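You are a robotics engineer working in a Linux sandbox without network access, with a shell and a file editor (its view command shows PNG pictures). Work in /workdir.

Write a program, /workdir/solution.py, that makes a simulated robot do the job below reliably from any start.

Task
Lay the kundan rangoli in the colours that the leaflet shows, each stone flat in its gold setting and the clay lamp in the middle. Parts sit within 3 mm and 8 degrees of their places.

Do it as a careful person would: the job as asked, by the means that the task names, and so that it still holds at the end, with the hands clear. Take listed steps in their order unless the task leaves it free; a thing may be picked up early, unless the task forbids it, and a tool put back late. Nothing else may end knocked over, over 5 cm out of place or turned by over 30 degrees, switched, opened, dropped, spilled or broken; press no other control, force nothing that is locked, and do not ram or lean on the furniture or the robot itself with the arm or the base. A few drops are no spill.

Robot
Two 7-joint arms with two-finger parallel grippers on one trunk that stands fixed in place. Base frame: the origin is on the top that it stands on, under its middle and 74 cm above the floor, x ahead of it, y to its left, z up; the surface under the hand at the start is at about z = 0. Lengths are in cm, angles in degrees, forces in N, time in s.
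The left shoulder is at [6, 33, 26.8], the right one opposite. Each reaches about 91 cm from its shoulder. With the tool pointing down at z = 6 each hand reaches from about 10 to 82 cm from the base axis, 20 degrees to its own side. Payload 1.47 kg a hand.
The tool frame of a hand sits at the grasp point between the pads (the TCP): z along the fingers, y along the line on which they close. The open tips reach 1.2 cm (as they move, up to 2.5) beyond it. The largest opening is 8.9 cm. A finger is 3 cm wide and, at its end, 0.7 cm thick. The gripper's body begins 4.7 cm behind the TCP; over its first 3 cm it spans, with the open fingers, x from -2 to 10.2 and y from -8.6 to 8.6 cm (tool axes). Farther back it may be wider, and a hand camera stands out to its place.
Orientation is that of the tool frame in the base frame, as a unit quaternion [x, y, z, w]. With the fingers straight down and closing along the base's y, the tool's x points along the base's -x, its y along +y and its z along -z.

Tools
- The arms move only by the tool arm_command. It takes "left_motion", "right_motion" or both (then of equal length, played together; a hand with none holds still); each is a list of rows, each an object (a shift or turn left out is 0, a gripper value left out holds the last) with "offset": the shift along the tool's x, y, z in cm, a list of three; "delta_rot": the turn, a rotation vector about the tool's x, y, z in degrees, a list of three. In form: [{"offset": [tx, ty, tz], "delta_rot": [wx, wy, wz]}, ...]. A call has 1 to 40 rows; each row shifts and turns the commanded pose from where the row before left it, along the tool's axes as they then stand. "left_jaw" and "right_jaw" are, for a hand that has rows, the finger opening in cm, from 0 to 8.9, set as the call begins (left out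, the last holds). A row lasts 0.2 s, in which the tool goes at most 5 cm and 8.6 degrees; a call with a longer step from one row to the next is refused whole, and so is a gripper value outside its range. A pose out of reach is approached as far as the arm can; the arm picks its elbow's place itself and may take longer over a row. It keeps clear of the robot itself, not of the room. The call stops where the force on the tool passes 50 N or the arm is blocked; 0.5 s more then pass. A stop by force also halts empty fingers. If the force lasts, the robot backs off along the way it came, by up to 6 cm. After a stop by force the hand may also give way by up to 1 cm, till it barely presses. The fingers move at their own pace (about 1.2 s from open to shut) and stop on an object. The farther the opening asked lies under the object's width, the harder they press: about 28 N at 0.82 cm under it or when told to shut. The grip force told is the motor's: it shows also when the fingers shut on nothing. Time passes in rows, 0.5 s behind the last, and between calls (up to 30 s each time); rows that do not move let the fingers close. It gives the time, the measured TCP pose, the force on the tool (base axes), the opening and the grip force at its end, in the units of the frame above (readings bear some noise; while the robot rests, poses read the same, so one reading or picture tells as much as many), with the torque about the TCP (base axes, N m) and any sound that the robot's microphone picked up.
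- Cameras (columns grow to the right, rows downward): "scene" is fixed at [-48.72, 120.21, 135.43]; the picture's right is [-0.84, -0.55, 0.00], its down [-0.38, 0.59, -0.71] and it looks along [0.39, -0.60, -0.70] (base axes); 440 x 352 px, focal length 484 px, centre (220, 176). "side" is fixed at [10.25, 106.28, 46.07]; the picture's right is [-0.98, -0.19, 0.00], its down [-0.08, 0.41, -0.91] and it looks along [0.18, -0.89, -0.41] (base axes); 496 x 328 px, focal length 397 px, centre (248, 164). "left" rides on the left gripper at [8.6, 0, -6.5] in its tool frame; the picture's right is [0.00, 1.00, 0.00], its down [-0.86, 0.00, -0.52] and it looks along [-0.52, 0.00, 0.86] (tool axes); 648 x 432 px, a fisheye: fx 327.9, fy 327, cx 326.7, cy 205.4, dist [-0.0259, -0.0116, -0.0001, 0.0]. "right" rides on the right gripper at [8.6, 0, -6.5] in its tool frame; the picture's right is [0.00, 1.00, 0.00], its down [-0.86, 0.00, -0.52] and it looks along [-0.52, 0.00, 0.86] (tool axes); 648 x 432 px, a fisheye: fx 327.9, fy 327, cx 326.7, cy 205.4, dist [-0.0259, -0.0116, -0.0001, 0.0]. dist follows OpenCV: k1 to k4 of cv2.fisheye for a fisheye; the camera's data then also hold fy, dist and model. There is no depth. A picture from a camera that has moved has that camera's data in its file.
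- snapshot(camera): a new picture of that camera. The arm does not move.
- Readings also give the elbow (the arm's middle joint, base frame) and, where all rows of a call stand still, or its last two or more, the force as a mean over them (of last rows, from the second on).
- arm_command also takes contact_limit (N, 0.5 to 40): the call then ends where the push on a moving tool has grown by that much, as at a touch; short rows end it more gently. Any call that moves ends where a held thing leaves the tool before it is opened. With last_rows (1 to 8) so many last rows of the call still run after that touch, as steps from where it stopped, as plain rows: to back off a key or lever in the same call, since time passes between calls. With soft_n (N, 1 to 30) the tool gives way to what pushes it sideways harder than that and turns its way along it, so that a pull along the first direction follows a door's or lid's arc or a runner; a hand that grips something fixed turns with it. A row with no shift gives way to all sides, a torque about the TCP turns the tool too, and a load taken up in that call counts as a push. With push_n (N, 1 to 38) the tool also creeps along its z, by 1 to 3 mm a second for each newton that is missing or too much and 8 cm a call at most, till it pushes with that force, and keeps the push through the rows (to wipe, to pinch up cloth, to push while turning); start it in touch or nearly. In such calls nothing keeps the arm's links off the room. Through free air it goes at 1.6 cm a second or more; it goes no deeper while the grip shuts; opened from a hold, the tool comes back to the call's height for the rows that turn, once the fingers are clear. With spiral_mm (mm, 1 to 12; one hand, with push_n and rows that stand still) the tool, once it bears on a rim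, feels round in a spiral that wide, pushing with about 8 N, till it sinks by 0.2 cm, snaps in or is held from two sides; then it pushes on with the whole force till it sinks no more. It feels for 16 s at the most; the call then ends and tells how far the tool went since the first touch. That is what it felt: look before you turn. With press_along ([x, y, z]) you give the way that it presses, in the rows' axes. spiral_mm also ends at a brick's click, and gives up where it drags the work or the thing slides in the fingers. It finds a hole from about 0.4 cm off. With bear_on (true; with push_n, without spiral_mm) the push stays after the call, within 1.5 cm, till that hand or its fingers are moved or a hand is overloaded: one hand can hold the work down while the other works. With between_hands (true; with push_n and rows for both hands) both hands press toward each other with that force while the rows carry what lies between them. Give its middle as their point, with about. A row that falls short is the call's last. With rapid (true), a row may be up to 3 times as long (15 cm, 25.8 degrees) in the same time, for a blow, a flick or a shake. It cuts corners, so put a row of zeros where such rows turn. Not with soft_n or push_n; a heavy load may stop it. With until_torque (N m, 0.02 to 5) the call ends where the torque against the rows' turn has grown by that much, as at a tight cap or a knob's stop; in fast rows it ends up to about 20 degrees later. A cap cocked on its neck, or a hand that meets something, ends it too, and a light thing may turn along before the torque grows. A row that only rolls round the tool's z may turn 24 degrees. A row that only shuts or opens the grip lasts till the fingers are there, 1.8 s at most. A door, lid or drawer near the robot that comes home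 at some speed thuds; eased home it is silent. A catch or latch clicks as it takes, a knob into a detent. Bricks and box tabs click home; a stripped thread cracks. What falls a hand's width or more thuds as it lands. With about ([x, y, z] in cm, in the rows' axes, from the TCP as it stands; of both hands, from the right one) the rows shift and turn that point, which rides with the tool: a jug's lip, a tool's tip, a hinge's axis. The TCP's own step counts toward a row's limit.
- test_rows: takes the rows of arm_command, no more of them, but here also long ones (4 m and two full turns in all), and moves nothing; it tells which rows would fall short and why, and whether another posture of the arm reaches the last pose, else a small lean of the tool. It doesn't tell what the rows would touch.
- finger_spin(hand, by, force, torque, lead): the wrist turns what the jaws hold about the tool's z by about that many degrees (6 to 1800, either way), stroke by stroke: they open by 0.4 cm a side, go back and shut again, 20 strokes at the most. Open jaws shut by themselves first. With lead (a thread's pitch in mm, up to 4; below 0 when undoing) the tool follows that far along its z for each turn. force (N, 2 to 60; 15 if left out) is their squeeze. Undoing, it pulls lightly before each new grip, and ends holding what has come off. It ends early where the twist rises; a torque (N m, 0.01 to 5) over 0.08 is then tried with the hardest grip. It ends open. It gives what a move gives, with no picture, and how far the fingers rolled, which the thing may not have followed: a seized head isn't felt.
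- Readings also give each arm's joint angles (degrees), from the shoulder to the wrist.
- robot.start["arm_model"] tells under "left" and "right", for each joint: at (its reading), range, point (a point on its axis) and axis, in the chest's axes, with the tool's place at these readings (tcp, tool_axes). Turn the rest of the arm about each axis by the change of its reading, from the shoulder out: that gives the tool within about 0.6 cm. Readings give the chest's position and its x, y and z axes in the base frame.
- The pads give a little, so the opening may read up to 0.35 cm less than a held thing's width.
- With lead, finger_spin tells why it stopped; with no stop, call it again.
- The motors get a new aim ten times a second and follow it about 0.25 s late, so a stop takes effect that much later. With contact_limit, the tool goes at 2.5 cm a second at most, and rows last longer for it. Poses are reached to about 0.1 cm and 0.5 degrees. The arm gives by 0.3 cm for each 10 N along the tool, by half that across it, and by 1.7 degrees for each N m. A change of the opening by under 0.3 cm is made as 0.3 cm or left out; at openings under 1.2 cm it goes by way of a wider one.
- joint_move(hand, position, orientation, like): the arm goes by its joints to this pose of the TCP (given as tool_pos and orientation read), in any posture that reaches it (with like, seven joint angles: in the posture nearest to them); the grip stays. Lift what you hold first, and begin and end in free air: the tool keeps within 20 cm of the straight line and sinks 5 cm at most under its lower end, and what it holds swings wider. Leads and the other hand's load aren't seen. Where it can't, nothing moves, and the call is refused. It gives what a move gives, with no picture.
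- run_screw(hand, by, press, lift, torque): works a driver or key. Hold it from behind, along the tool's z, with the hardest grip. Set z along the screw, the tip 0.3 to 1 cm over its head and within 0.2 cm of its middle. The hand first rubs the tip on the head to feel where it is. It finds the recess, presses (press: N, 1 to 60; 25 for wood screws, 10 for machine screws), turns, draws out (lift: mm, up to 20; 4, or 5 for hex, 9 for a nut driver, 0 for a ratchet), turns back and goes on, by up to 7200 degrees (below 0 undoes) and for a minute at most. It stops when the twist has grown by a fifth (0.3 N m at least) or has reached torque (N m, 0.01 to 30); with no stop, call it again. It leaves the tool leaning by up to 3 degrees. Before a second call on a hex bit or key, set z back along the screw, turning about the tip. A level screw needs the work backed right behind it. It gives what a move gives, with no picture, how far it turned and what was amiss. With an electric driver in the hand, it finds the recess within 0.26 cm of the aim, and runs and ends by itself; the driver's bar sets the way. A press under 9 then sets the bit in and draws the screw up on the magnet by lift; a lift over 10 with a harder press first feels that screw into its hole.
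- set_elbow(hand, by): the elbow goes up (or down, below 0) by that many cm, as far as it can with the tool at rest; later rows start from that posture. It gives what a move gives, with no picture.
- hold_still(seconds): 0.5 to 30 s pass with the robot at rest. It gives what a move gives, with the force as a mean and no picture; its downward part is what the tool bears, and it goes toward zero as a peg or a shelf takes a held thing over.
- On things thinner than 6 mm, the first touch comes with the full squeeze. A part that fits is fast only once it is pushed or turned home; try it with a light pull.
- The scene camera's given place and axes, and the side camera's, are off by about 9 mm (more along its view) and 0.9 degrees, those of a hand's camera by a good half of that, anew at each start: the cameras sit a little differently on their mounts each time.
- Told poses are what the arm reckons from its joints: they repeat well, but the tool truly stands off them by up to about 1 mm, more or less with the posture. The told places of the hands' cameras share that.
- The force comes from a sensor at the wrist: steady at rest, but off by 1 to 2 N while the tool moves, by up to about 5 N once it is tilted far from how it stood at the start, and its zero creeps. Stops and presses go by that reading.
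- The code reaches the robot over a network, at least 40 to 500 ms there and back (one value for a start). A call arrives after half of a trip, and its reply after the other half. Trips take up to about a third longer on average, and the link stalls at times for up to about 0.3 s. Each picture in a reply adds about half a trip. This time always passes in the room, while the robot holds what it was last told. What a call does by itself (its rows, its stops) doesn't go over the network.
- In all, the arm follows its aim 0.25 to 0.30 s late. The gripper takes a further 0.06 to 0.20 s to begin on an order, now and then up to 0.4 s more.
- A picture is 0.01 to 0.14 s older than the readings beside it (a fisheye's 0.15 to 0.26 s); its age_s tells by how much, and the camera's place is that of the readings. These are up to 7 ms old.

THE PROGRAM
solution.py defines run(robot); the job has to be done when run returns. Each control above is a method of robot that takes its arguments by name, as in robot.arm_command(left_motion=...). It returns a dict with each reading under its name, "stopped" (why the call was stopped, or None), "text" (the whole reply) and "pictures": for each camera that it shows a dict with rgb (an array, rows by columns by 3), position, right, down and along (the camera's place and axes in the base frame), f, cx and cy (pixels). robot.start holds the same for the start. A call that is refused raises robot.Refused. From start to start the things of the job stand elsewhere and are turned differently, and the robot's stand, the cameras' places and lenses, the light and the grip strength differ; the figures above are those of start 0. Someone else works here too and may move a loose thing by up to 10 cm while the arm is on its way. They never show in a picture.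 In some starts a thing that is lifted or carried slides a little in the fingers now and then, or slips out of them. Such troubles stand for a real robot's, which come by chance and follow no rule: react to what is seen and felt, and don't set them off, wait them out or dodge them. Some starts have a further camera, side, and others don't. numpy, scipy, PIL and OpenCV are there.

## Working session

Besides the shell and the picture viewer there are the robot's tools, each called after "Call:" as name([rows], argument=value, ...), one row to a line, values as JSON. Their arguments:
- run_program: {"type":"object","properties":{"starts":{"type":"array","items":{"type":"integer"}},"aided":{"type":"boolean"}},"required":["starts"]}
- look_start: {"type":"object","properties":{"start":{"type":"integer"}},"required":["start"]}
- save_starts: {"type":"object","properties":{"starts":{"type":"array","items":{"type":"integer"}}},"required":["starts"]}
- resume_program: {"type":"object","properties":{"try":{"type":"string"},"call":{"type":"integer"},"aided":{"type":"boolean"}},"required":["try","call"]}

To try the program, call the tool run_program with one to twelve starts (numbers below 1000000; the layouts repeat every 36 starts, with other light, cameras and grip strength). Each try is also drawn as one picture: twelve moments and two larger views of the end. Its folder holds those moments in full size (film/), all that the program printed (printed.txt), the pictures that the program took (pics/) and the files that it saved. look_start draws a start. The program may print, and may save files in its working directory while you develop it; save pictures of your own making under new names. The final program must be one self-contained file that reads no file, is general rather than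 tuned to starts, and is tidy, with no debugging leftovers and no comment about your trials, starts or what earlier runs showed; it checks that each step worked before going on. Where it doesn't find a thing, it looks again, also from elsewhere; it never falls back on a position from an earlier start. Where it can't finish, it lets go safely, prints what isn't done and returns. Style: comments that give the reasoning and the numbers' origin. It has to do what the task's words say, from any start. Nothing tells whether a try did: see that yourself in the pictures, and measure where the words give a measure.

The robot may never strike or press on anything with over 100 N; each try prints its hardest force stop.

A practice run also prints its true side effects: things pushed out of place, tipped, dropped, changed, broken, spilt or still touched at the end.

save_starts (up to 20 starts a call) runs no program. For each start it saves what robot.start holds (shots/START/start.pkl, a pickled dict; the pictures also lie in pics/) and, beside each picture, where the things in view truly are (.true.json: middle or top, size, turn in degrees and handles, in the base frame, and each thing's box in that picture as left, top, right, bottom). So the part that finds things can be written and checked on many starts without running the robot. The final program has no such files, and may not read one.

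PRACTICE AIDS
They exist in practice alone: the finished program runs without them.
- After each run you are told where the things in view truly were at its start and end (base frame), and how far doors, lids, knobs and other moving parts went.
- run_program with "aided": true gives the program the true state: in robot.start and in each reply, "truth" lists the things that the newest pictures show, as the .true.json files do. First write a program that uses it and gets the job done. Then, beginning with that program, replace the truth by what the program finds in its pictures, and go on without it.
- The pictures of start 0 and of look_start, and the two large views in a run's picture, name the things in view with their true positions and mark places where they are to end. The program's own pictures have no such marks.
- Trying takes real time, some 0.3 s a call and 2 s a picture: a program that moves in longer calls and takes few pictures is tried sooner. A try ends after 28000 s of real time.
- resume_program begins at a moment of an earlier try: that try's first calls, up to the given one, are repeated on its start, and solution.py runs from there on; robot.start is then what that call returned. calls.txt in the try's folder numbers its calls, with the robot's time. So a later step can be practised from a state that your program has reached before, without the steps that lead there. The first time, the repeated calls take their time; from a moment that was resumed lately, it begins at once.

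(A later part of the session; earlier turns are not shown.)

Call:
run_program(starts=[432,434,437,440,449,452,456,457,458,464,465,466], aided=false)

```text
start 432: the program ran to its end; ended at 959 s after 507 calls; force stops 0; side effects: none; picture: runs/042_start432/film.png
truly, at the start (base frame, cm): drop stone middle [28.4, -4.1, 1.9], turned 23.0 degrees; drop stone middle [24.8, 51.5, 1.9], turned 56.0 degrees; drop stone middle [39.3, -23.0, 1.9], turned 114.0 degrees; drop stone middle [29.2, 58.9, 1.6], turned -22.0 degrees; drop stone middle [21.6, 37.3, 1.9], turned -111.0 degrees; drop stone middle [37.3, 37.1, 1.9], turned -171.0 degrees; diamond stone middle [24.5, -30.7, 1.0], turned 73.0 degrees; diamond stone middle [15.1, 8.3, 1.0], turned 11.0 degrees; diamond stone middle [9.1, -13.4, 1.0], turned -102.0 degrees; diamond stone middle [22.2, 59.1, 1.4], turned -154.0 degrees; diamond stone middle [50.1, 52.1, 1.9], turned -91.0 degrees; diamond stone middle [49.0, -18.6, 1.9], turned -1.0 degrees; octagon stone middle [50.6, -13.2, 1.9], turned 147.0 degrees; octagon stone middle [26.8, -23.1, 1.9], turned 26.0 degrees; octagon stone middle [46.2, 43.7, 1.9], turned -38.0 degrees; octagon stone middle [30.3, 38.6, 1.9], turned -98.0 degrees
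truly, at the end (base frame, cm): drop stone middle [34.4, 10.1, 2.8], turned -91.0 degrees; drop stone middle [40.5, 13.5, 2.8], turned -30.0 degrees; drop stone middle [28.4, 20.5, 2.8], turned 150.0 degrees; drop stone middle [28.5, 13.6, 2.8], turned -150.0 degrees; drop stone middle [40.5, 20.4, 2.8], turned 30.0 degrees; drop stone middle [34.5, 24.0, 2.8], turned 90.0 degrees; diamond stone middle [39.9, 7.7, 2.8], turned -60.0 degrees; diamond stone middle [29.1, 7.7, 2.8], turned -120.0 degrees; diamond stone middle [23.8, 17.0, 2.8], turned 0.0 degrees; diamond stone middle [29.2, 26.2, 2.8], turned 119.0 degrees; diamond stone middle [39.8, 26.2, 2.8], turned -120.0 degrees; diamond stone middle [45.2, 17.0, 2.8], turned 0.0 degrees; octagon stone middle [23.8, 23.2, 2.8], turned 150.0 degrees; octagon stone middle [23.9, 10.8, 2.8], turned -150.0 degrees; octagon stone middle [45.1, 23.1, 2.8], turned 31.0 degrees; octagon stone middle [34.5, 29.3, 2.8], turned -45.0 degrees
Setback: the red drop stands on the rim
Setback: the orange diamond stands on the rim

start 434: the program ran to its end; ended at 1023 s after 456 calls; force stops 0; side effects: none; picture: runs/042_start434/film.png
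truly, at the start (base frame, cm): drop stone middle [21.4, -49.4, 1.0], turned 28.0 degrees; drop stone middle [41.3, 24.1, 1.9], turned -166.0 degrees; drop stone middle [33.0, -39.0, 1.9], turned -150.0 degrees; drop stone middle [20.2, 45.7, 1.0], turned 38.0 degrees; drop stone middle [39.7, 43.0, 1.0], turned -31.0 degrees; drop stone middle [28.7, 39.3, 1.6], turned -82.0 degrees; diamond stone middle [28.1, -31.8, 1.9], turned -139.0 degrees; diamond stone middle [32.2, -47.3, 1.0], turned 161.0 degrees; diamond stone middle [41.4, -41.6, 1.9], turned -177.0 degrees; diamond stone middle [29.9, 18.7, 1.9], turned 3.0 degrees; diamond stone middle [21.8, 29.2, 1.9], turned -83.0 degrees; diamond stone middle [7.8, -21.7, 1.0], turned -44.0 degrees; octagon stone middle [38.2, -27.1, 1.9], turned -67.0 degrees; octagon stone middle [10.6, -15.5, 1.0], turned -62.0 degrees; octagon stone middle [38.3, 33.1, 1.9], turned 174.0 degrees; octagon stone middle [13.0, 9.9, 1.0], turned 22.0 degrees
truly, at the end (base frame, cm): drop stone middle [28.5, 0.5, 2.8], turned 149.0 degrees; drop stone middle [28.5, -6.5, 2.8], turned -150.0 degrees; drop stone middle [34.5, -10.0, 2.8], turned -90.0 degrees; drop stone middle [34.5, 4.0, 2.8], turned 90.0 degrees; drop stone middle [40.5, 0.5, 2.8], turned 30.0 degrees; drop stone middle [40.5, -6.5, 2.8], turned -30.0 degrees; diamond stone middle [23.8, -3.0, 2.8], turned 180.0 degrees; diamond stone middle [45.1, -3.0, 2.8], turned -180.0 degrees; diamond stone middle [39.8, -12.2, 2.8], turned -60.0 degrees; diamond stone middle [29.2, 6.2, 2.8], turned 120.0 degrees; diamond stone middle [39.8, 6.3, 2.8], turned -120.0 degrees; diamond stone middle [29.1, -12.3, 2.8], turned -120.0 degrees; octagon stone middle [34.5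, -15.3, 2.8], turned 0.0 degrees; octagon stone middle [23.9, -9.2, 2.8], turned -105.0 degrees; octagon stone middle [23.8, 3.2, 2.8], turned 60.0 degrees; octagon stone middle [45.1, -9.1, 2.8], turned -75.0 degrees

start 437: the program ran to its end; ended at 1139 s after 513 calls; force stops 0; side effects: none; picture: runs/042_start437/film.png
truly, at the start (base frame, cm): drop stone middle [13.2, -19.5, 1.6], turned 108.0 degrees; drop stone middle [14.3, 50.9, 1.0], turned 69.0 degrees; drop stone middle [33.0, -27.8, 1.9], turned 93.0 degrees; drop stone middle [39.8, 23.9, 1.9], turned -27.0 degrees; drop stone middle [3.8, 19.9, 1.0], turned 99.0 degrees; drop stone middle [26.1, 49.6, 1.0], turned 80.0 degrees; diamond stone middle [22.1, -20.4, 1.9], turned -86.0 degrees; diamond stone middle [23.8, -41.5, 1.0], turned 36.0 degrees; diamond stone middle [8.1, -8.4, 1.0], turned -153.0 degrees; diamond stone middle [18.4, 33.7, 1.9], turned 175.0 degrees; diamond stone middle [41.6, 31.8, 1.9], turned -151.0 degrees; diamond stone middle [44.0, -32.8, 1.9], turned -8.0 degrees; octagon stone middle [28.4, -21.6, 1.9], turned 104.0 degrees; octagon stone middle [46.9, -24.7, 1.5], turned 78.0 degrees; octagon stone middle [34.4, 47.2, 1.0], turned 169.0 degrees; octagon stone middle [12.6, 42.7, 1.0], turned 129.0 degrees
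truly, at the end (base frame, cm): drop stone middle [29.5, -5.0, 2.8], turned -90.0 degrees; drop stone middle [35.5, -1.5, 2.8], turned -30.0 degrees; drop stone middle [35.5, 5.5, 2.8], turned 29.0 degrees; drop stone middle [23.5, -1.5, 2.8], turned -150.0 degrees; drop stone middle [23.4, 5.5, 2.8], turned 149.0 degrees; drop stone middle [29.5, 9.0, 2.8], turned 90.0 degrees; diamond stone middle [34.8, -7.3, 2.8], turned 120.0 degrees; diamond stone middle [24.2, -7.2, 2.8], turned -120.0 degrees; diamond stone middle [18.8, 2.0, 2.8], turned -180.0 degrees; diamond stone middle [24.1, 11.2, 2.8], turned -60.0 degrees; diamond stone middle [34.9, 11.3, 2.8], turned 60.0 degrees; diamond stone middle [40.2, 2.0, 2.8], turned 0.0 degrees; octagon stone middle [18.9, 8.1, 2.8], turned 15.0 degrees; octagon stone middle [18.9, -4.1, 2.8], turned -104.0 degrees; octagon stone middle [40.2, 8.2, 2.8], turned -15.0 degrees; octagon stone middle [29.5, 14.3, 2.8], turned 134.0 degrees
Setback: the blue diamond is no longer where it was
Setback: the pink octagon stands on the rim

start 440: the program ran to its end; ended at 1070 s after 427 calls; force stops 0; side effects: none; picture: runs/042_start440/film.png
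truly, at the start (base frame, cm): drop stone middle [21.6, -37.0, 1.9], turned -44.0 degrees; drop stone middle [40.6, 22.7, 1.9], turned 139.0 degrees; drop stone middle [38.0, -31.6, 1.9], turned 33.0 degrees; drop stone middle [53.3, 42.1, 1.0], turned 167.0 degrees; drop stone middle [14.5, 24.3, 1.0], turned -30.0 degrees; drop stone middle [47.0, 27.4, 1.9], turned 96.0 degrees; diamond stone middle [37.9, -24.1, 1.9], turned -59.0 degrees; diamond stone middle [33.3, -38.5, 1.9], turned 82.0 degrees; diamond stone middle [49.2, -48.2, 1.0], turned 2.0 degrees; diamond stone middle [34.0, 40.0, 1.4], turned 64.0 degrees; diamond stone middle [32.2, 17.0, 1.9], turned -74.0 degrees; diamond stone middle [18.1, -47.5, 1.0], turned -178.0 degrees; octagon stone middle [29.2, -46.5, 1.3], turned -11.0 degrees; octagon stone middle [20.5, -23.5, 1.9], turned -44.0 degrees; octagon stone middle [25.9, 32.1, 1.9], turned -38.0 degrees; octagon stone middle [11.3, 17.8, 1.0], turned -58.0 degrees
truly, at the end (base frame, cm): drop stone middle [40.5, 0.4, 2.8], turned 30.0 degrees; drop stone middle [28.5, -6.4, 2.8], turned -150.0 degrees; drop stone middle [34.5, -9.9, 2.8], turned -90.0 degrees; drop stone middle [34.5, 4.0, 2.8], turned 90.0 degrees; drop stone middle [28.5, 0.4, 2.8], turned 150.0 degrees; drop stone middle [40.5, -6.5, 2.8], turned -30.0 degrees; diamond stone middle [23.9, -3.0, 2.8], turned 0.0 degrees; diamond stone middle [29.1, -12.2, 2.8], turned 60.0 degrees; diamond stone middle [39.8, -12.3, 2.8], turned 120.0 degrees; diamond stone middle [29.2, 6.2, 2.8], turned 120.0 degrees; diamond stone middle [39.9, 6.2, 2.8], turned -120.0 degrees; diamond stone middle [45.3, -3.0, 2.8], turned 0.0 degrees; octagon stone middle [45.1, 3.1,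 2.8], turned 165.0 degrees; octagon stone middle [23.9, -9.2, 2.8], turned -60.0 degrees; octagon stone middle [23.8, 3.1, 2.8], turned -75.0 degrees; octagon stone middle [45.1, -9.2, 2.8], turned 156.0 degrees
Setback: the clay lamp is not where it was measured

start 449: the program ran to its end; ended at 1409 s after 629 calls; force stops 0; side effects: none; picture: runs/042_start449/film.png
truly, at the start (base frame, cm): drop stone middle [20.0, -34.4, 1.9], turned -1.0 degrees; drop stone middle [30.5, 16.8, 1.9], turned 158.0 degrees; drop stone middle [15.2, -44.6, 1.0], turned 120.0 degrees; drop stone middle [40.5, 33.3, 1.9], turned 98.0 degrees; drop stone middle [43.1, 22.5, 1.9], turned -171.0 degrees; drop stone middle [13.0, 14.7, 1.0], turned 119.0 degrees; diamond stone middle [34.5, -49.1, 1.0], turned -169.0 degrees; diamond stone middle [56.6, -36.5, 1.0], turned 154.0 degrees; diamond stone middle [25.4, -28.1, 1.9], turned -18.0 degrees; diamond stone middle [21.2, 22.1, 1.9], turned -101.0 degrees; diamond stone middle [48.0, 35.6, 1.9], turned -97.0 degrees; diamond stone middle [25.9, -51.9, 1.0], turned 71.0 degrees; octagon stone middle [57.7, -28.0, 1.0], turned -154.0 degrees; octagon stone middle [47.3, -21.2, 1.9], turned 117.0 degrees; octagon stone middle [35.6, 24.2, 1.9], turned 87.0 degrees; octagon stone middle [30.0, 39.0, 1.5], turned -56.0 degrees
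truly, at the end (base frame, cm): drop stone middle [28.5, 0.5, 2.8], turned 150.0 degrees; drop stone middle [28.5, -6.5, 2.8], turned -150.0 degrees; drop stone middle [34.5, -10.0, 2.8], turned -90.0 degrees; drop stone middle [40.5, -6.5, 2.8], turned -30.0 degrees; drop stone middle [40.5, 0.5, 2.8], turned 30.0 degrees; drop stone middle [34.5, 3.9, 2.8], turned 90.0 degrees; diamond stone middle [23.8, -2.9, 2.8], turned 0.0 degrees; diamond stone middle [45.2, -3.0, 2.8], turned 180.0 degrees; diamond stone middle [39.8, -12.2, 2.8], turned 120.0 degrees; diamond stone middle [29.2, -12.3, 2.8], turned 59.0 degrees; diamond stone middle [39.9, 6.3, 2.8], turned -120.0 degrees; diamond stone middle [29.1, 6.3, 2.8], turned 120.0 degrees; octagon stone middle [34.5, -15.3, 2.8], turned -135.0 degrees; octagon stone middle [45.2, -9.1, 2.8], turned 150.0 degrees; octagon stone middle [23.9, 3.1, 2.8], turned 150.0 degrees; octagon stone middle [34.5, 9.3, 2.8], turned -180.0 degrees
Setback: the red drop is not in the fingers
Setback: the red drop is not in the fingers
Setback: the red drop is not in the fingers
Setback: the red drop is not in the fingers
Setback: the red drop is no longer where it was
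Setback: the blue diamond stands on the rim

start 452: the program ran to its end; ended at 1053 s after 454 calls; force stops 0; side effects: none; picture: runs/042_start452/film.png
truly, at the start (base frame, cm): drop stone middle [50.2, -36.9, 1.9], turned 51.0 degrees; drop stone middle [32.4, 20.5, 1.9], turned 136.0 degrees; drop stone middle [46.9, -49.9, 1.0], turned -109.0 degrees; drop stone middle [49.6, 27.7, 1.9], turned -36.0 degrees; drop stone middle [10.5, 15.6, 1.0], turned 162.0 degrees; drop stone middle [42.8, 36.0, 1.9], turned 180.0 degrees; diamond stone middle [57.9, -30.7, 1.0], turned 67.0 degrees; diamond stone middle [44.6, -27.1, 1.9], turned 148.0 degrees; diamond stone middle [29.4, -53.3, 1.0], turned 5.0 degrees; diamond stone middle [21.2, 27.8, 1.9], turned -108.0 degrees; diamond stone middle [35.3, 40.9, 1.0], turned -61.0 degrees; diamond stone middle [34.1, -24.0, 1.9], turned -159.0 degrees; octagon stone middle [38.6, -31.5, 1.9], turned 71.0 degrees; octagon stone middle [20.7, -48.2, 1.0], turned 129.0 degrees; octagon stone middle [32.9, 32.8, 1.9], turned -82.0 degrees; octagon stone middle [23.6, 19.8, 1.9], turned 48.0 degrees
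truly, at the end (base frame, cm): drop stone middle [40.5, 0.5, 2.8], turned 29.0 degrees; drop stone middle [28.5, -6.5, 2.8], turned -150.0 degrees; drop stone middle [34.5, -10.0, 2.8], turned -91.0 degrees; drop stone middle [40.5, -6.5, 2.8], turned -30.0 degrees; drop stone middle [28.5, 0.4, 2.8], turned 150.0 degrees; drop stone middle [34.5, 4.0, 2.8], turned 89.0 degrees; diamond stone middle [39.8, 6.2, 2.8], turned -120.0 degrees; diamond stone middle [29.2, 6.3, 2.8], turned 120.0 degrees; diamond stone middle [39.8, -12.2, 2.8], turned -60.0 degrees; diamond stone middle [45.1, -3.0, 2.8], turned 180.0 degrees; diamond stone middle [23.8, -3.0, 2.8], turned 180.0 degrees; diamond stone middle [29.1, -12.3, 2.8], turned -121.0 degrees; octagon stone middle [34.5, -15.3, 2.8], turned -134.0 degrees; octagon stone middle [45.1, -9.1, 2.8], turned -30.0 degrees; octagon stone middle [23.8, 3.2, 2.8], turned 105.0 degrees; octagon stone middle [34.5, 9.3, 2.8], turned 135.0 degrees

start 456: the program ran to its end; ended at 1050 s after 482 calls; force stops 0; side effects: none; picture: runs/042_start456/film.png
truly, at the start (base frame, cm): drop stone middle [24.9, -32.6, 1.9], turned 102.0 degrees; drop stone middle [47.9, 10.2, 1.9], turned 131.0 degrees; drop stone middle [10.2, -54.1, 1.0], turned -29.0 degrees; drop stone middle [23.1, 17.2, 1.9], turned 2.0 degrees; drop stone middle [33.2, 36.1, 1.0], turned 145.0 degrees; drop stone middle [13.5, 2.0, 1.0], turned -50.0 degrees; diamond stone middle [48.4, -49.5, 1.9], turned -94.0 degrees; diamond stone middle [41.5, -50.2, 1.9], turned 126.0 degrees; diamond stone middle [45.3, -43.1, 1.9], turned -75.0 degrees; diamond stone middle [42.2, 34.1, 1.0], turned -84.0 degrees; diamond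 stone middle [34.9, 24.2, 1.9], turned -126.0 degrees; diamond stone middle [33.5, -54.9, 1.6], turned -76.0 degrees; octagon stone middle [22.1, -47.0, 1.9], turned -33.0 degrees; octagon stone middle [6.9, -42.0, 1.0], turned 94.0 degrees; octagon stone middle [23.9, 32.7, 1.0], turned -137.0 degrees; octagon stone middle [41.7, 17.0, 1.9], turned 109.0 degrees
truly, at the end (base frame, cm): drop stone middle [40.6, -9.5, 2.8], turned 30.0 degrees; drop stone middle [34.5, -6.0, 2.8], turned 91.0 degrees; drop stone middle [34.5, -20.0, 2.8], turned -90.0 degrees; drop stone middle [40.5, -16.5, 2.8], turned -30.0 degrees; drop stone middle [28.5, -9.6, 2.8], turned 150.0 degrees; drop stone middle [28.4, -16.5, 2.8], turned -150.0 degrees; diamond stone middle [39.8, -3.8, 2.8], turned 60.0 degrees; diamond stone middle [45.2, -13.0, 2.8], turned 180.0 degrees; diamond stone middle [39.8, -22.2, 2.8], turned -59.0 degrees; diamond stone middle [29.1, -22.3, 2.8], turned -120.0 degrees; diamond stone middle [23.8, -13.0, 2.8], turned 1.0 degrees; diamond stone middle [29.2, -3.8, 2.8], turned -60.0 degrees; octagon stone middle [45.1, -6.9, 2.8], turned -105.0 degrees; octagon stone middle [45.1, -19.2, 2.8], turned -120.0 degrees; octagon stone middle [23.9, -6.8, 2.8], turned -165.0 degrees; octagon stone middle [34.5, -0.7, 2.8], turned 45.0 degrees
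Setback: the clay lamp is not where it was measured
Setback: the clay lamp is no longer where it was

start 457: the program ran to its end; ended at 848 s after 429 calls; force stops 0; side effects: none; picture: runs/042_start457/film.png
truly, at the start (base frame, cm): drop stone middle [18.8, -29.0, 1.0], turned 82.0 degrees; drop stone middle [27.7, 57.1, 1.9], turned -176.0 degrees; drop stone middle [6.2, -14.2, 1.0], turned -78.0 degrees; drop stone middle [39.4, 40.1, 1.9], turned -99.0 degrees; drop stone middle [12.3, 56.8, 1.0], turned 114.0 degrees; drop stone middle [30.2, 43.9, 1.9], turned -45.0 degrees; diamond stone middle [26.6, -7.0, 1.9], turned -7.0 degrees; diamond stone middle [49.9, -15.6, 1.9], turned -27.0 degrees; diamond stone middle [45.3, -22.0, 1.9], turned 110.0 degrees; diamond stone middle [50.2, 52.2, 1.9], turned 28.0 degrees; diamond stone middle [40.5, 47.1, 1.9], turned 122.0 degrees; diamond stone middle [12.4, -7.2, 1.0], turned -96.0 degrees; octagon stone middle [35.2, -26.6, 1.0], turned 16.0 degrees; octagon stone middle [31.3, -12.5, 1.9], turned -43.0 degrees; octagon stone middle [50.3, 37.6, 1.9], turned -5.0 degrees; octagon stone middle [35.8, 62.8, 1.0], turned -67.0 degrees
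truly, at the end (base frame, cm): drop stone middle [28.4, 20.5, 2.8], turned 150.0 degrees; drop stone middle [28.5, 13.6, 2.8], turned -150.0 degrees; drop stone middle [34.5, 10.1, 2.8], turned -90.0 degrees; drop stone middle [40.5, 13.6, 2.8], turned -30.0 degrees; drop stone middle [40.5, 20.5, 2.8], turned 30.0 degrees; drop stone middle [34.5, 24.0, 2.8], turned 90.0 degrees; diamond stone middle [39.9, 7.8, 2.8], turned -60.0 degrees; diamond stone middle [29.2, 7.7, 2.8], turned 59.0 degrees; diamond stone middle [23.8, 17.0, 2.8], turned 179.0 degrees; diamond stone middle [45.2, 17.0, 2.8], turned 0.0 degrees; diamond stone middle [39.9, 26.3, 2.8], turned 60.0 degrees; diamond stone middle [29.1, 26.3, 2.8], turned -60.0 degrees; octagon stone middle [23.9, 23.2, 2.8], turned 61.0 degrees; octagon stone middle [23.8, 10.9, 2.8], turned -150.0 degrees; octagon stone middle [45.1, 23.2, 2.8], turned 75.0 degrees; octagon stone middle [45.1, 10.9, 2.8], turned -30.0 degrees
Setback: the red drop has moved in the fingers
Setback: the fingers did not get down to the red drop

start 458: the program ran to its end; ended at 1124 s after 538 calls; force stops 0; side effects: none; picture: runs/042_start458/film.png
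truly, at the start (base frame, cm): drop stone middle [42.5, -35.7, 1.9], turned 3.0 degrees; drop stone middle [42.1, 19.1, 1.9], turned 38.0 degrees; drop stone middle [39.1, -61.2, 1.0], turned -81.0 degrees; drop stone middle [42.9, 10.8, 1.9], turned 165.0 degrees; drop stone middle [28.1, 34.9, 1.0], turned -172.0 degrees; drop stone middle [10.6, 8.8, 1.0], turned 130.0 degrees; diamond stone middle [25.4, -58.9, 1.0], turned 152.0 degrees; diamond stone middle [17.0, -42.0, 1.4], turned 163.0 degrees; diamond stone middle [30.8, -35.6, 1.9], turned 169.0 degrees; diamond stone middle [18.6, 29.0, 1.4], turned 155.0 degrees; diamond stone middle [28.7, 7.3, 1.9], turned 160.0 degrees; diamond stone middle [14.6, -47.8, 1.0], turned 175.0 degrees; octagon stone middle [38.0, -42.9, 1.9], turned -166.0 degrees; octagon stone middle [28.6, -48.3, 1.9], turned 96.0 degrees; octagon stone middle [49.7, 16.2, 1.9], turned 93.0 degrees; octagon stone middle [40.4, 36.0, 1.0], turned -77.0 degrees
truly, at the end (base frame, cm): drop stone middle [34.5, -19.9, 2.8], turned -90.0 degrees; drop stone middle [34.5, -6.0, 2.8], turned 91.0 degrees; drop stone middle [28.5, -9.5, 2.8], turned 149.0 degrees; drop stone middle [28.5, -16.4, 2.8], turned -150.0 degrees; drop stone middle [40.5, -9.6, 2.8], turned 30.0 degrees; drop stone middle [40.5, -16.5, 2.8], turned -30.0 degrees; diamond stone middle [39.9, -3.7, 2.8], turned -119.0 degrees; diamond stone middle [45.2, -13.0, 2.8], turned 180.0 degrees; diamond stone middle [39.8, -22.3, 2.8], turned 120.0 degrees; diamond stone middle [29.2, -3.7, 2.8], turned 120.0 degrees; diamond stone middle [23.8, -13.0, 2.8], turned -180.0 degrees; diamond stone middle [29.1, -22.3, 2.8], turned -120.0 degrees; octagon stone middle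 [34.5, -25.3, 2.8], turned 90.0 degrees; octagon stone middle [45.2, -19.2, 2.8], turned 105.0 degrees; octagon stone middle [23.8, -6.9, 2.8], turned 15.0 degrees; octagon stone middle [23.9, -19.1, 2.8], turned -150.0 degrees
Setback: the green drop is not where it was measured
Setback: the orange diamond is not in the fingers
Setback: the pink octagon has moved in the fingers
Setback: the pink octagon has moved in the fingers
Setback: the arm did not arrive: stopped (left hand): the held thing left the tool; the commanded pose is now the measured one
Setback: the pink octagon is not in the fingers

start 464: the program ran to its end; ended at 1134 s after 543 calls; force stops 0; side effects: none; picture: runs/042_start464/film.png
truly, at the start (base frame, cm): drop stone middle [24.5, -8.1, 1.9], turned 10.0 degrees; drop stone middle [41.0, 42.7, 1.9], turned 97.0 degrees; drop stone middle [21.9, -18.8, 1.9], turned -120.0 degrees; drop stone middle [48.6, 47.3, 1.9], turned 74.0 degrees; drop stone middle [18.2, 42.9, 1.6], turned 121.0 degrees; drop stone middle [48.0, 37.0, 1.9], turned 178.0 degrees; diamond stone middle [49.5, -20.0, 1.9], turned -173.0 degrees; diamond stone middle [33.1, -18.4, 1.9], turned 117.0 degrees; diamond stone middle [44.0, -3.5, 1.9], turned -59.0 degrees; diamond stone middle [29.6, 65.5, 1.0], turned 17.0 degrees; diamond stone middle [30.9, 47.2, 1.9], turned -85.0 degrees; diamond stone middle [40.8, -11.6, 1.9], turned -50.0 degrees; octagon stone middle [49.7, -11.8, 1.9], turned -145.0 degrees; octagon stone middle [17.9, -6.1, 1.4], turned 53.0 degrees; octagon stone middle [47.2, 64.4, 1.0], turned -146.0 degrees; octagon stone middle [35.8, 48.8, 1.9], turned -54.0 degrees
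truly, at the end (base frame, cm): drop stone middle [34.5, 10.1, 2.8], turned -90.0 degrees; drop stone middle [28.5, 13.6, 2.8], turned -150.0 degrees; drop stone middle [28.4, 20.5, 2.8], turned 149.0 degrees; drop stone middle [40.6, 13.5, 2.8], turned -30.0 degrees; drop stone middle [40.5, 20.5, 2.8], turned 30.0 degrees; drop stone middle [34.5, 23.9, 2.8], turned 91.0 degrees; diamond stone middle [23.8, 17.0, 2.8], turned 180.0 degrees; diamond stone middle [29.2, 7.7, 2.8], turned 60.0 degrees; diamond stone middle [39.9, 26.3, 2.8], turned 60.0 degrees; diamond stone middle [45.2, 17.1, 2.8], turned -180.0 degrees; diamond stone middle [39.9, 7.7, 2.8], turned -60.0 degrees; diamond stone middle [29.2, 26.3, 2.8], turned 120.0 degrees; octagon stone middle [34.5, 4.7, 2.8], turned -45.0 degrees; octagon stone middle [23.9, 10.8, 2.8], turned -14.0 degrees; octagon stone middle [45.1, 23.2, 2.8], turned -14.0 degrees; octagon stone middle [45.1, 10.9, 2.8], turned 15.0 degrees
Setback: the red drop stands on the rim
Setback: the blue diamond has moved in the fingers
Setback: the blue diamond stands on the rim
Setback: the orange diamond has moved in the fingers
Setback: the blue diamond is no longer where it was
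Setback: the blue diamond is no longer where it was
Setback: the arm did not arrive: stopped (left hand): the held thing left the tool; the commanded pose is now the measured one
Setback: the blue diamond is not in the fingers

start 465: the program ran to its end; ended at 943 s after 427 calls; force stops 0; side effects: none; picture: runs/042_start465/film.png
truly, at the start (base frame, cm): drop stone middle [25.7, -25.8, 1.5], turned 63.0 degrees; drop stone middle [40.2, 65.1, 1.0], turned 41.0 degrees; drop stone middle [39.3, -31.3, 1.0], turned 149.0 degrees; drop stone middle [27.1, 46.3, 1.9], turned -126.0 degrees; drop stone middle [19.7, 55.1, 1.9], turned 22.0 degrees; drop stone middle [17.6, 62.8, 1.0], turned 25.0 degrees; diamond stone middle [46.6, -13.3, 1.9], turned 43.0 degrees; diamond stone middle [30.9, -18.3, 1.9], turned -43.0 degrees; diamond stone middle [17.2, -25.6, 1.0], turned 27.0 degrees; diamond stone middle [46.6, 53.4, 1.9], turned 66.0 degrees; diamond stone middle [33.0, 36.8, 1.9], turned -128.0 degrees; diamond stone middle [10.6, -3.2, 1.0], turned 35.0 degrees; octagon stone middle [50.5, -21.3, 1.9], turned -170.0 degrees; octagon stone middle [29.6, -1.1, 1.9], turned 49.0 degrees; octagon stone middle [30.5, 53.4, 1.9], turned 146.0 degrees; octagon stone middle [47.3, 41.0, 1.9], turned 58.0 degrees
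truly, at the end (base frame, cm): drop stone middle [34.5, 10.0, 2.8], turned -90.0 degrees; drop stone middle [40.6, 13.5, 2.8], turned -30.0 degrees; drop stone middle [28.5, 20.5, 2.8], turned 150.0 degrees; drop stone middle [34.5, 23.9, 2.8], turned 90.0 degrees; drop stone middle [40.5, 20.4, 2.8], turned 30.0 degrees; drop stone middle [28.5, 13.5, 2.8], turned -150.0 degrees; diamond stone middle [39.9, 7.7, 2.8], turned 120.0 degrees; diamond stone middle [29.2, 26.3, 2.8], turned -60.0 degrees; diamond stone middle [23.8, 16.9, 2.8], turned 0.0 degrees; diamond stone middle [45.2, 16.9, 2.8], turned 0.0 degrees; diamond stone middle [39.9, 26.3, 2.8], turned -120.0 degrees; diamond stone middle [29.1, 7.8, 2.8], turned -120.0 degrees; octagon stone middle [23.8, 23.1, 2.8], turned -165.0 degrees; octagon stone middle [45.2, 10.9, 2.8], turned -165.0 degrees; octagon stone middle [45.2, 23.1, 2.8], turned -106.0 degrees; octagon stone middle [34.5, 29.3, 2.8], turned 0.0 degrees

start 466: the program ran to its end; ended at 1175 s after 495 calls; force stops 0; side effects: none; picture: runs/042_start466/film.png
truly, at the start (base frame, cm): drop stone middle [47.6, -12.5, 1.9], turned -15.0 degrees; drop stone middle [17.7, 38.2, 1.5], turned -94.0 degrees; drop stone middle [7.3, 8.7, 1.0], turned 7.0 degrees; drop stone middle [47.1, 46.4, 1.9], turned 81.0 degrees; drop stone middle [30.2, 39.1, 1.9], turned 157.0 degrees; drop stone middle [38.6, 56.7, 1.9], turned -160.0 degrees; diamond stone middle [36.6, -27.1, 1.0], turned -37.0 degrees; diamond stone middle [17.7, -11.4, 1.5], turned -15.0 degrees; diamond stone middle [5.6, -12.2, 1.0], turned 30.0 degrees; diamond stone middle [48.0, 39.3, 1.9], turned -168.0 degrees; diamond stone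 middle [37.6, 44.3, 1.9], turned 116.0 degrees; diamond stone middle [26.4, -20.9, 1.9], turned 74.0 degrees; octagon stone middle [46.6, -19.6, 1.9], turned -120.0 degrees; octagon stone middle [14.7, 9.8, 1.0], turned -141.0 degrees; octagon stone middle [24.8, 46.3, 1.9], turned -9.0 degrees; octagon stone middle [29.6, 60.1, 1.3], turned -9.0 degrees
truly, at the end (base frame, cm): drop stone middle [34.5, 10.1, 2.8], turned -90.0 degrees; drop stone middle [40.5, 13.6, 2.8], turned -30.0 degrees; drop stone middle [28.4, 20.5, 2.8], turned 150.0 degrees; drop stone middle [34.5, 23.9, 2.8], turned 90.0 degrees; drop stone middle [40.6, 20.5, 2.8], turned 30.0 degrees; drop stone middle [28.4, 13.5, 2.8], turned -150.0 degrees; diamond stone middle [39.9, 7.8, 2.8], turned -61.0 degrees; diamond stone middle [29.1, 7.7, 2.8], turned 59.0 degrees; diamond stone middle [23.7, 17.0, 2.8], turned 180.0 degrees; diamond stone middle [45.3, 17.0, 2.8], turned 0.0 degrees; diamond stone middle [39.9, 26.2, 2.8], turned 60.0 degrees; diamond stone middle [29.1, 26.2, 2.8], turned -60.0 degrees; octagon stone middle [23.9, 23.1, 2.8], turned -120.0 degrees; octagon stone middle [23.8, 10.9, 2.8], turned -105.0 degrees; octagon stone middle [45.1, 23.1, 2.8], turned 166.0 degrees; octagon stone middle [45.2, 10.9, 2.8], turned -165.0 degrees
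Setback: the red drop has moved in the fingers
```

```bash
cd /workdir; cp solution.py tmp/solution_ctx12_c.py; cd dev && cat ends.py && python3 ends.py 042; ls ../runs/042_start432 ../runs/042_start432/film
```

```text
"""montage of the plate at the end (rectified from the last picture that shows it), per start of a run"""
from dv import *
import os,re
def pic(f):
    p=json.load(open(f[:-4]+'.json')); p['rgb']=cv2.imread(f)[...,::-1].copy(); return p
def files(d): return sorted((f for f in glob.glob(d+'/pics/*.png') if '/000_' not in f),key=lambda f:int(f.split('/')[-1].split('_')[0]))
def calib(d):
    fs=files(d); out={}
    for hand in HANDS:
        F=[f for f in fs if hand in f]
        for i in range(0,14):
            L=Lens(); v=View(pic(F[i]),L); pl=find_plate(v)
            if pl is None: continue
            L.grey=mat_colour(v,pl); V=[View(pic(f),L) for f in F[i:i+6]]
            try: pl=calibrate(V,pl)
            except Exception: pl=None
            if pl is not None: out[hand]=(L,pl); break
    return out
def cached(d):
    f=d+'/cal.pkl'
    if not os.path.exists(f): pickle.dump({h:(L.fix,L.grey,pl) for h,(L,pl) in calib(d).items()},open(f,'wb'))
    out={}
    for h,(fix,grey,pl) in pickle.load(open(f,'rb')).items():
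        L=Lens(); L.fix=fix; L.grey=grey; out[h]=(L,pl)
    return out
def hand_of(f): return 'left' if 'left' in f else 'right'
if __name__=='__main__':
    ims=[]
    for d in sorted(glob.glob('/workdir/runs/%s_start*'%sys.argv[1])):
        C=cached(d); best=None
        for f in files(d)[::-1][:12]:
            L,pl=C[hand_of(f)]; v=View(pic(f),L)
            if np.linalg.norm(v.eye[:2]-pl[:2,3])<9 and v.eye[2]>24 and v.holds(v.project(carry(pl,DOTS))).mean()>.9: best=(v,pl,f); break
        if best is None: print('no view',d); continue
        v,pl,f=best; p2=plate_in_view(v,pl); pl=pl if p2 is None else p2
        g=np.linspace(15,-15,400); P=np.stack([*np.meshgrid(g,g,indexing='ij'),np.full((400,400),1.6)],-1)
        im=cv2.remap(v.picture['rgb'],v.project(carry(pl,P)).astype(np.float32),None,cv2.INTER_CUBIC)
        seat=pl.copy(); 
        fits=[]
        def level(T): return (inverse(seat)@T)[2,[0,1,3]]/[.005,.005,.01]
        T,sc=fit_outline([v],'clay',seat,level,(4,2.5),PLATE_FLOOR)
        cv2.putText(im,d.split('start')[-1],(3,18),0,.7,(255,255,255),2); ims.append(im)
        print(d.split('/')[-1],f.split('/')[-1],'lamp off %.2f score %.2f'%(np.linalg.norm(T[:3,3]-seat[:3,3]),sc),'grey',v.lens.grey, 'notdone' if 'Not done' in open(d+'/printed.txt').read() else '')
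    save('ends.png',grid(ims,4))
042_start432 557_left.png lamp off 0.07 score 0.99 grey [1.17 1.01 0.81] 
042_start434 503_left.png lamp off 0.02 score 0.97 grey [1.16 1.01 0.83] 
042_start437 567_right.png lamp off 0.03 score 0.98 grey [1.16 1.01 0.83] 
042_start440 478_left.png lamp off 0.01 score 0.96 grey [1.17 1.01 0.82] 
042_start449 686_left.png lamp off 0.07 score 0.98 grey [1.18 1.01 0.8 ] 
042_start452 507_right.png lamp off 0.05 score 0.98 grey [1.2  1.01 0.8 ] 
042_start456 536_right.png lamp off 0.05 score 0.97 grey [1.2  0.99 0.81] 
042_start457 477_left.png lamp off 0.04 score 0.95 grey [1.15 1.02 0.83] 
042_start458 594_right.png lamp off 0.03 score 0.97 grey [1.14 1.02 0.84] 
042_start464 597_left.png lamp off 0.06 score 0.97 grey [1.17 1.01 0.83] 
042_start465 479_left.png lamp off 0.05 score 0.97 grey [1.14 1.02 0.84] 
042_start466 552_left.png lamp off 0.06 score 0.98 grey [1.19 1.01 0.81] 
../runs/042_start432:
cal.pkl
calls.txt
film
film.png
pics
printed.txt
solution.py

../runs/042_start432/film:
00_0s.png
01_43s.png
02_78s.png
03_123s.png
04_157s.png
05_231s.png
06_290s.png
07_408s.png
08_508s.png
09_704s.png
10_830s.png
11_959s.png
```

View /workdir/tmp/ends.png

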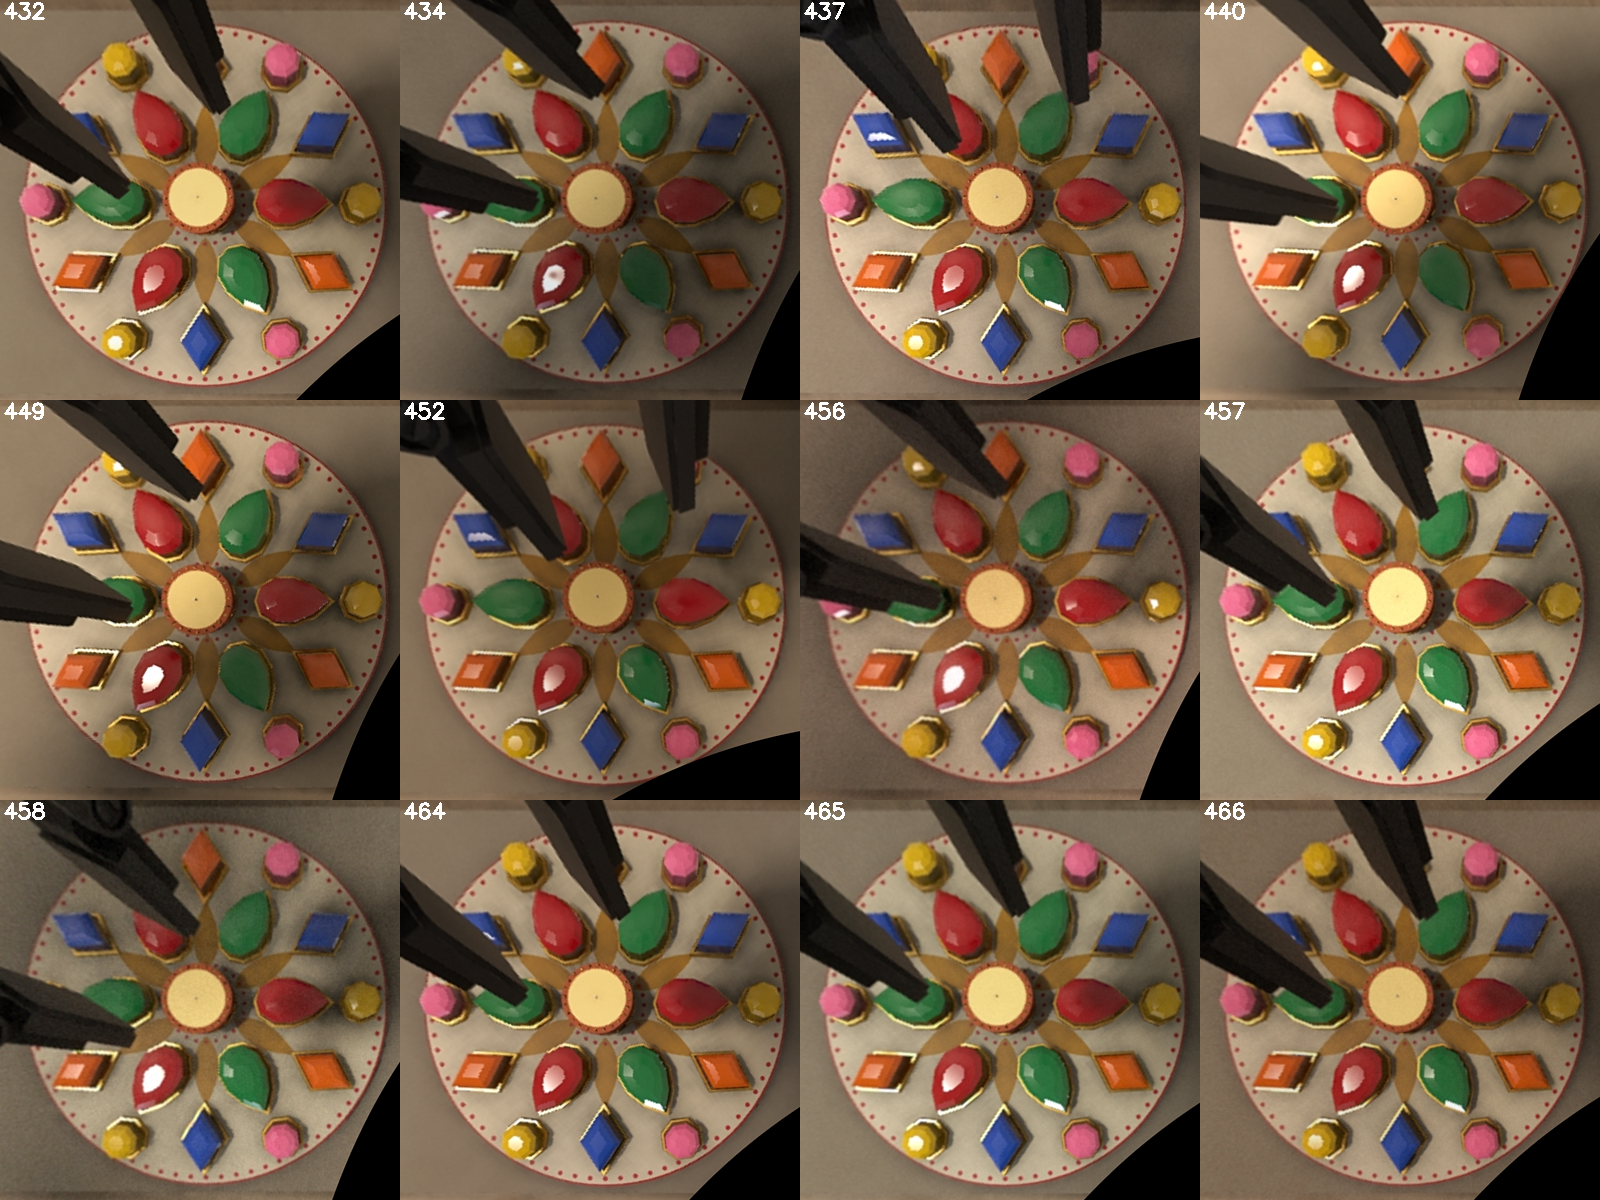

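View /workdir/runs/042_start432/film.png

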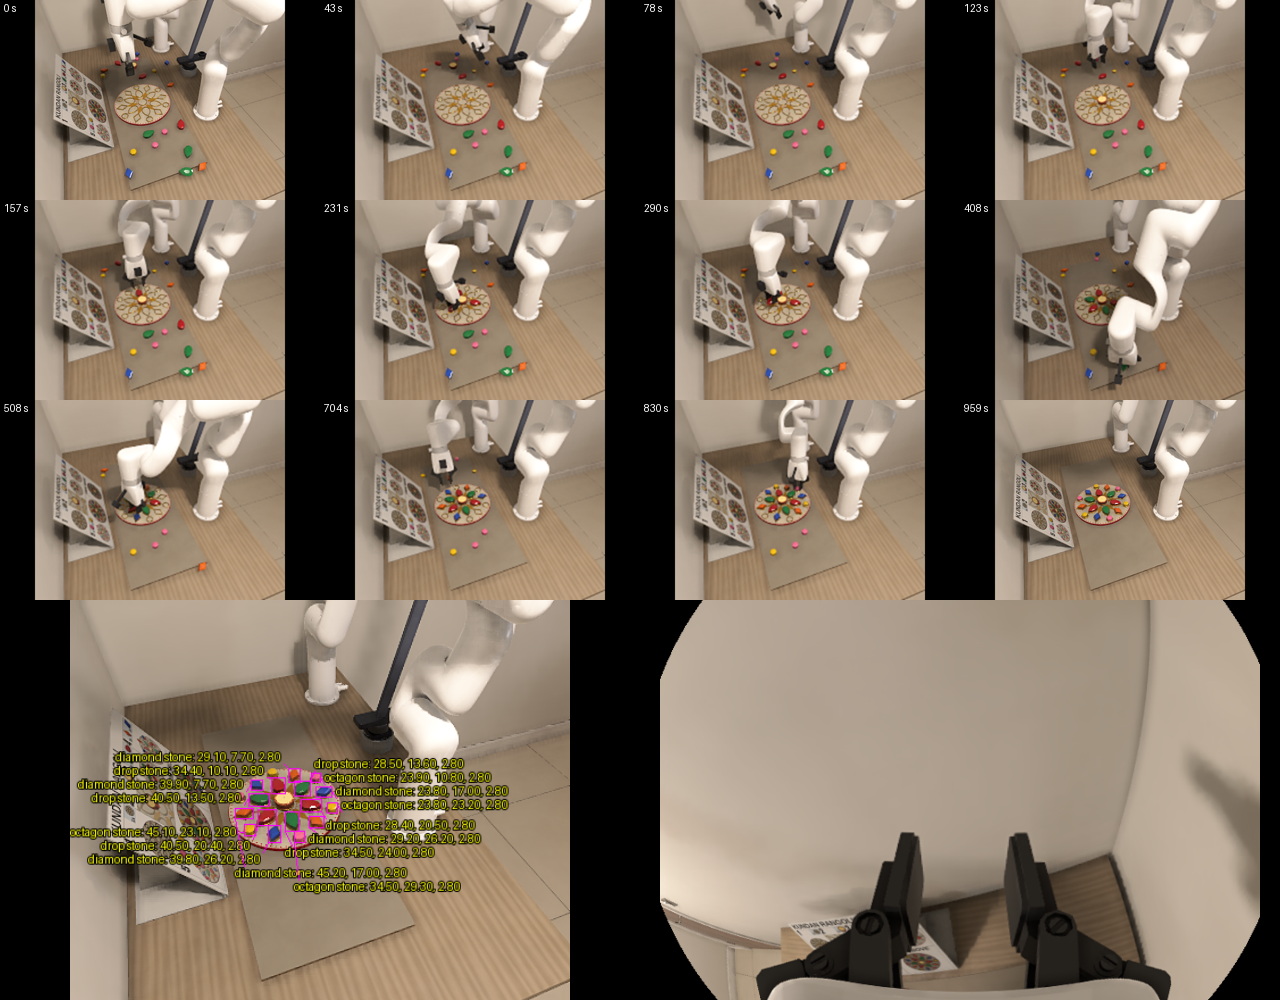

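```bash
cd /workdir && head -5 runs/042_start440/calls.txt; for d in runs/042_start*; do echo $d $(grep -ci "block" $d/calls.txt) $(grep -ci "refus" $d/calls.txt); done; for r in 029 037 042; do echo $r; cat runs/${r}_start*/printed.txt | grep Setback | sed 's/the [a-z]* \(drop\|diamond\|octagon\|lamp\)/X/' | cut -c1-70 | sort | uniq -c | sort -rn; done; ls dev
```

```text
1 1.8 s arm_command
2 2.5 s snapshot
3 5.1 s joint_move
4 7.2 s joint_move
5 7.8 s snapshot
runs/042_start432 0 0
runs/042_start434 0 0
runs/042_start437 0 0
runs/042_start440 0 0
runs/042_start449 0 0
runs/042_start452 0 0
runs/042_start456 0 0
runs/042_start457 0 0
runs/042_start458 0 0
runs/042_start464 0 0
runs/042_start465 0 0
runs/042_start466 0 0
029
     11 Setback: X is not in the fingers
      9 Setback: what was taken for a clay lamp does not fit one
      9 Setback: X stands on the rim
      8 Setback: X has moved in the fingers
      4 Setback: the fingers did not get down to X
      4 Setback: the arm did not arrive: stopped (left hand): the held thing l
      4 Setback: X is not where it was measured
      4 Setback: X is no longer where it was
      2 Setback: the arm did not arrive: stopped (right hand): the held thing 
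      1 Setback: the left camera does not find the plate
      1 Setback: X is not flat in its setting
037
      9 Setback: X stands on the rim
      8 Setback: X is not in the fingers
      6 Setback: X has moved in the fingers
      4 Setback: the fingers did not get down to X
      3 Setback: the arm did not arrive: stopped (left hand): the held thing l
      3 Setback: X is no longer where it was
      2 Setback: X is not where it was measured
      1 Setback: the arm did not arrive: stopped (right hand): the held thing 
      1 Setback: the arm did not arrive: stopped (right hand): the arm was blo
      1 Setback: a move was refused: it found no way there; nothing moved
042
      7 Setback: X is not in the fingers
      6 Setback: X stands on the rim
      6 Setback: X has moved in the fingers
      5 Setback: X is no longer where it was
      3 Setback: X is not where it was measured
      2 Setback: the arm did not arrive: stopped (left hand): the held thing l
      1 Setback: the fingers did not get down to X
bright.py
c1.py
c2.py
c3.py
calib.py
cam.py
caps.py
dv.py
e2.py
e3.py
e4.py
ed.py
ends.py
expo.py
grasp_diag.py
h1.py
h2.py
h3.py
h4.py
h5.py
hooks.py
j1.py
j2.py
j3.py
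j4.py
j5.py
k1.py
k2.py
k3.py
k4.py
k5.py
k6.py
k7.py
k8.py
kin.py
l1.py
lib.py
lib_old.py
m1.py
m10.py
m11.py
m2.py
m3.py
m4.py
m5.py
m6.py
m7.py
m8.py
m9.py
mc_moved.py
offfit.py
offpath.py
offpath2.py
offplot.py
offplot2.py
offreg.py
offrule.py
offtree.py
ov.py
ov2.py
park_t.py
plan_all.py
plates.py
probe2.py
probe_common.py
probe_flip.py
probe_push.py
probe_self.py
probe_wall.py
push_diag.py
push_diag2.py
push_test.py
route_off.py
rrt_t.py
s1.py
s2.py
s3.py
s4.py
s5.py
sb.sh
st.py
st2.py
stage_touch.py
stencil.py
stops.py
t1.py
t2.py
t3.py
t4.py
t5.py
t6.py
t7.py
t_edge.py
t_right.py
t_ring.py
t_self.py
t_self2.py
t_side.py
t_side2.py
t_side3.py
t_v.py
t_wax.py
t_wax2.py
t_wax3.py
u1.py
u2.py
u3.py
v1.py
wall_an.py
why.py
```

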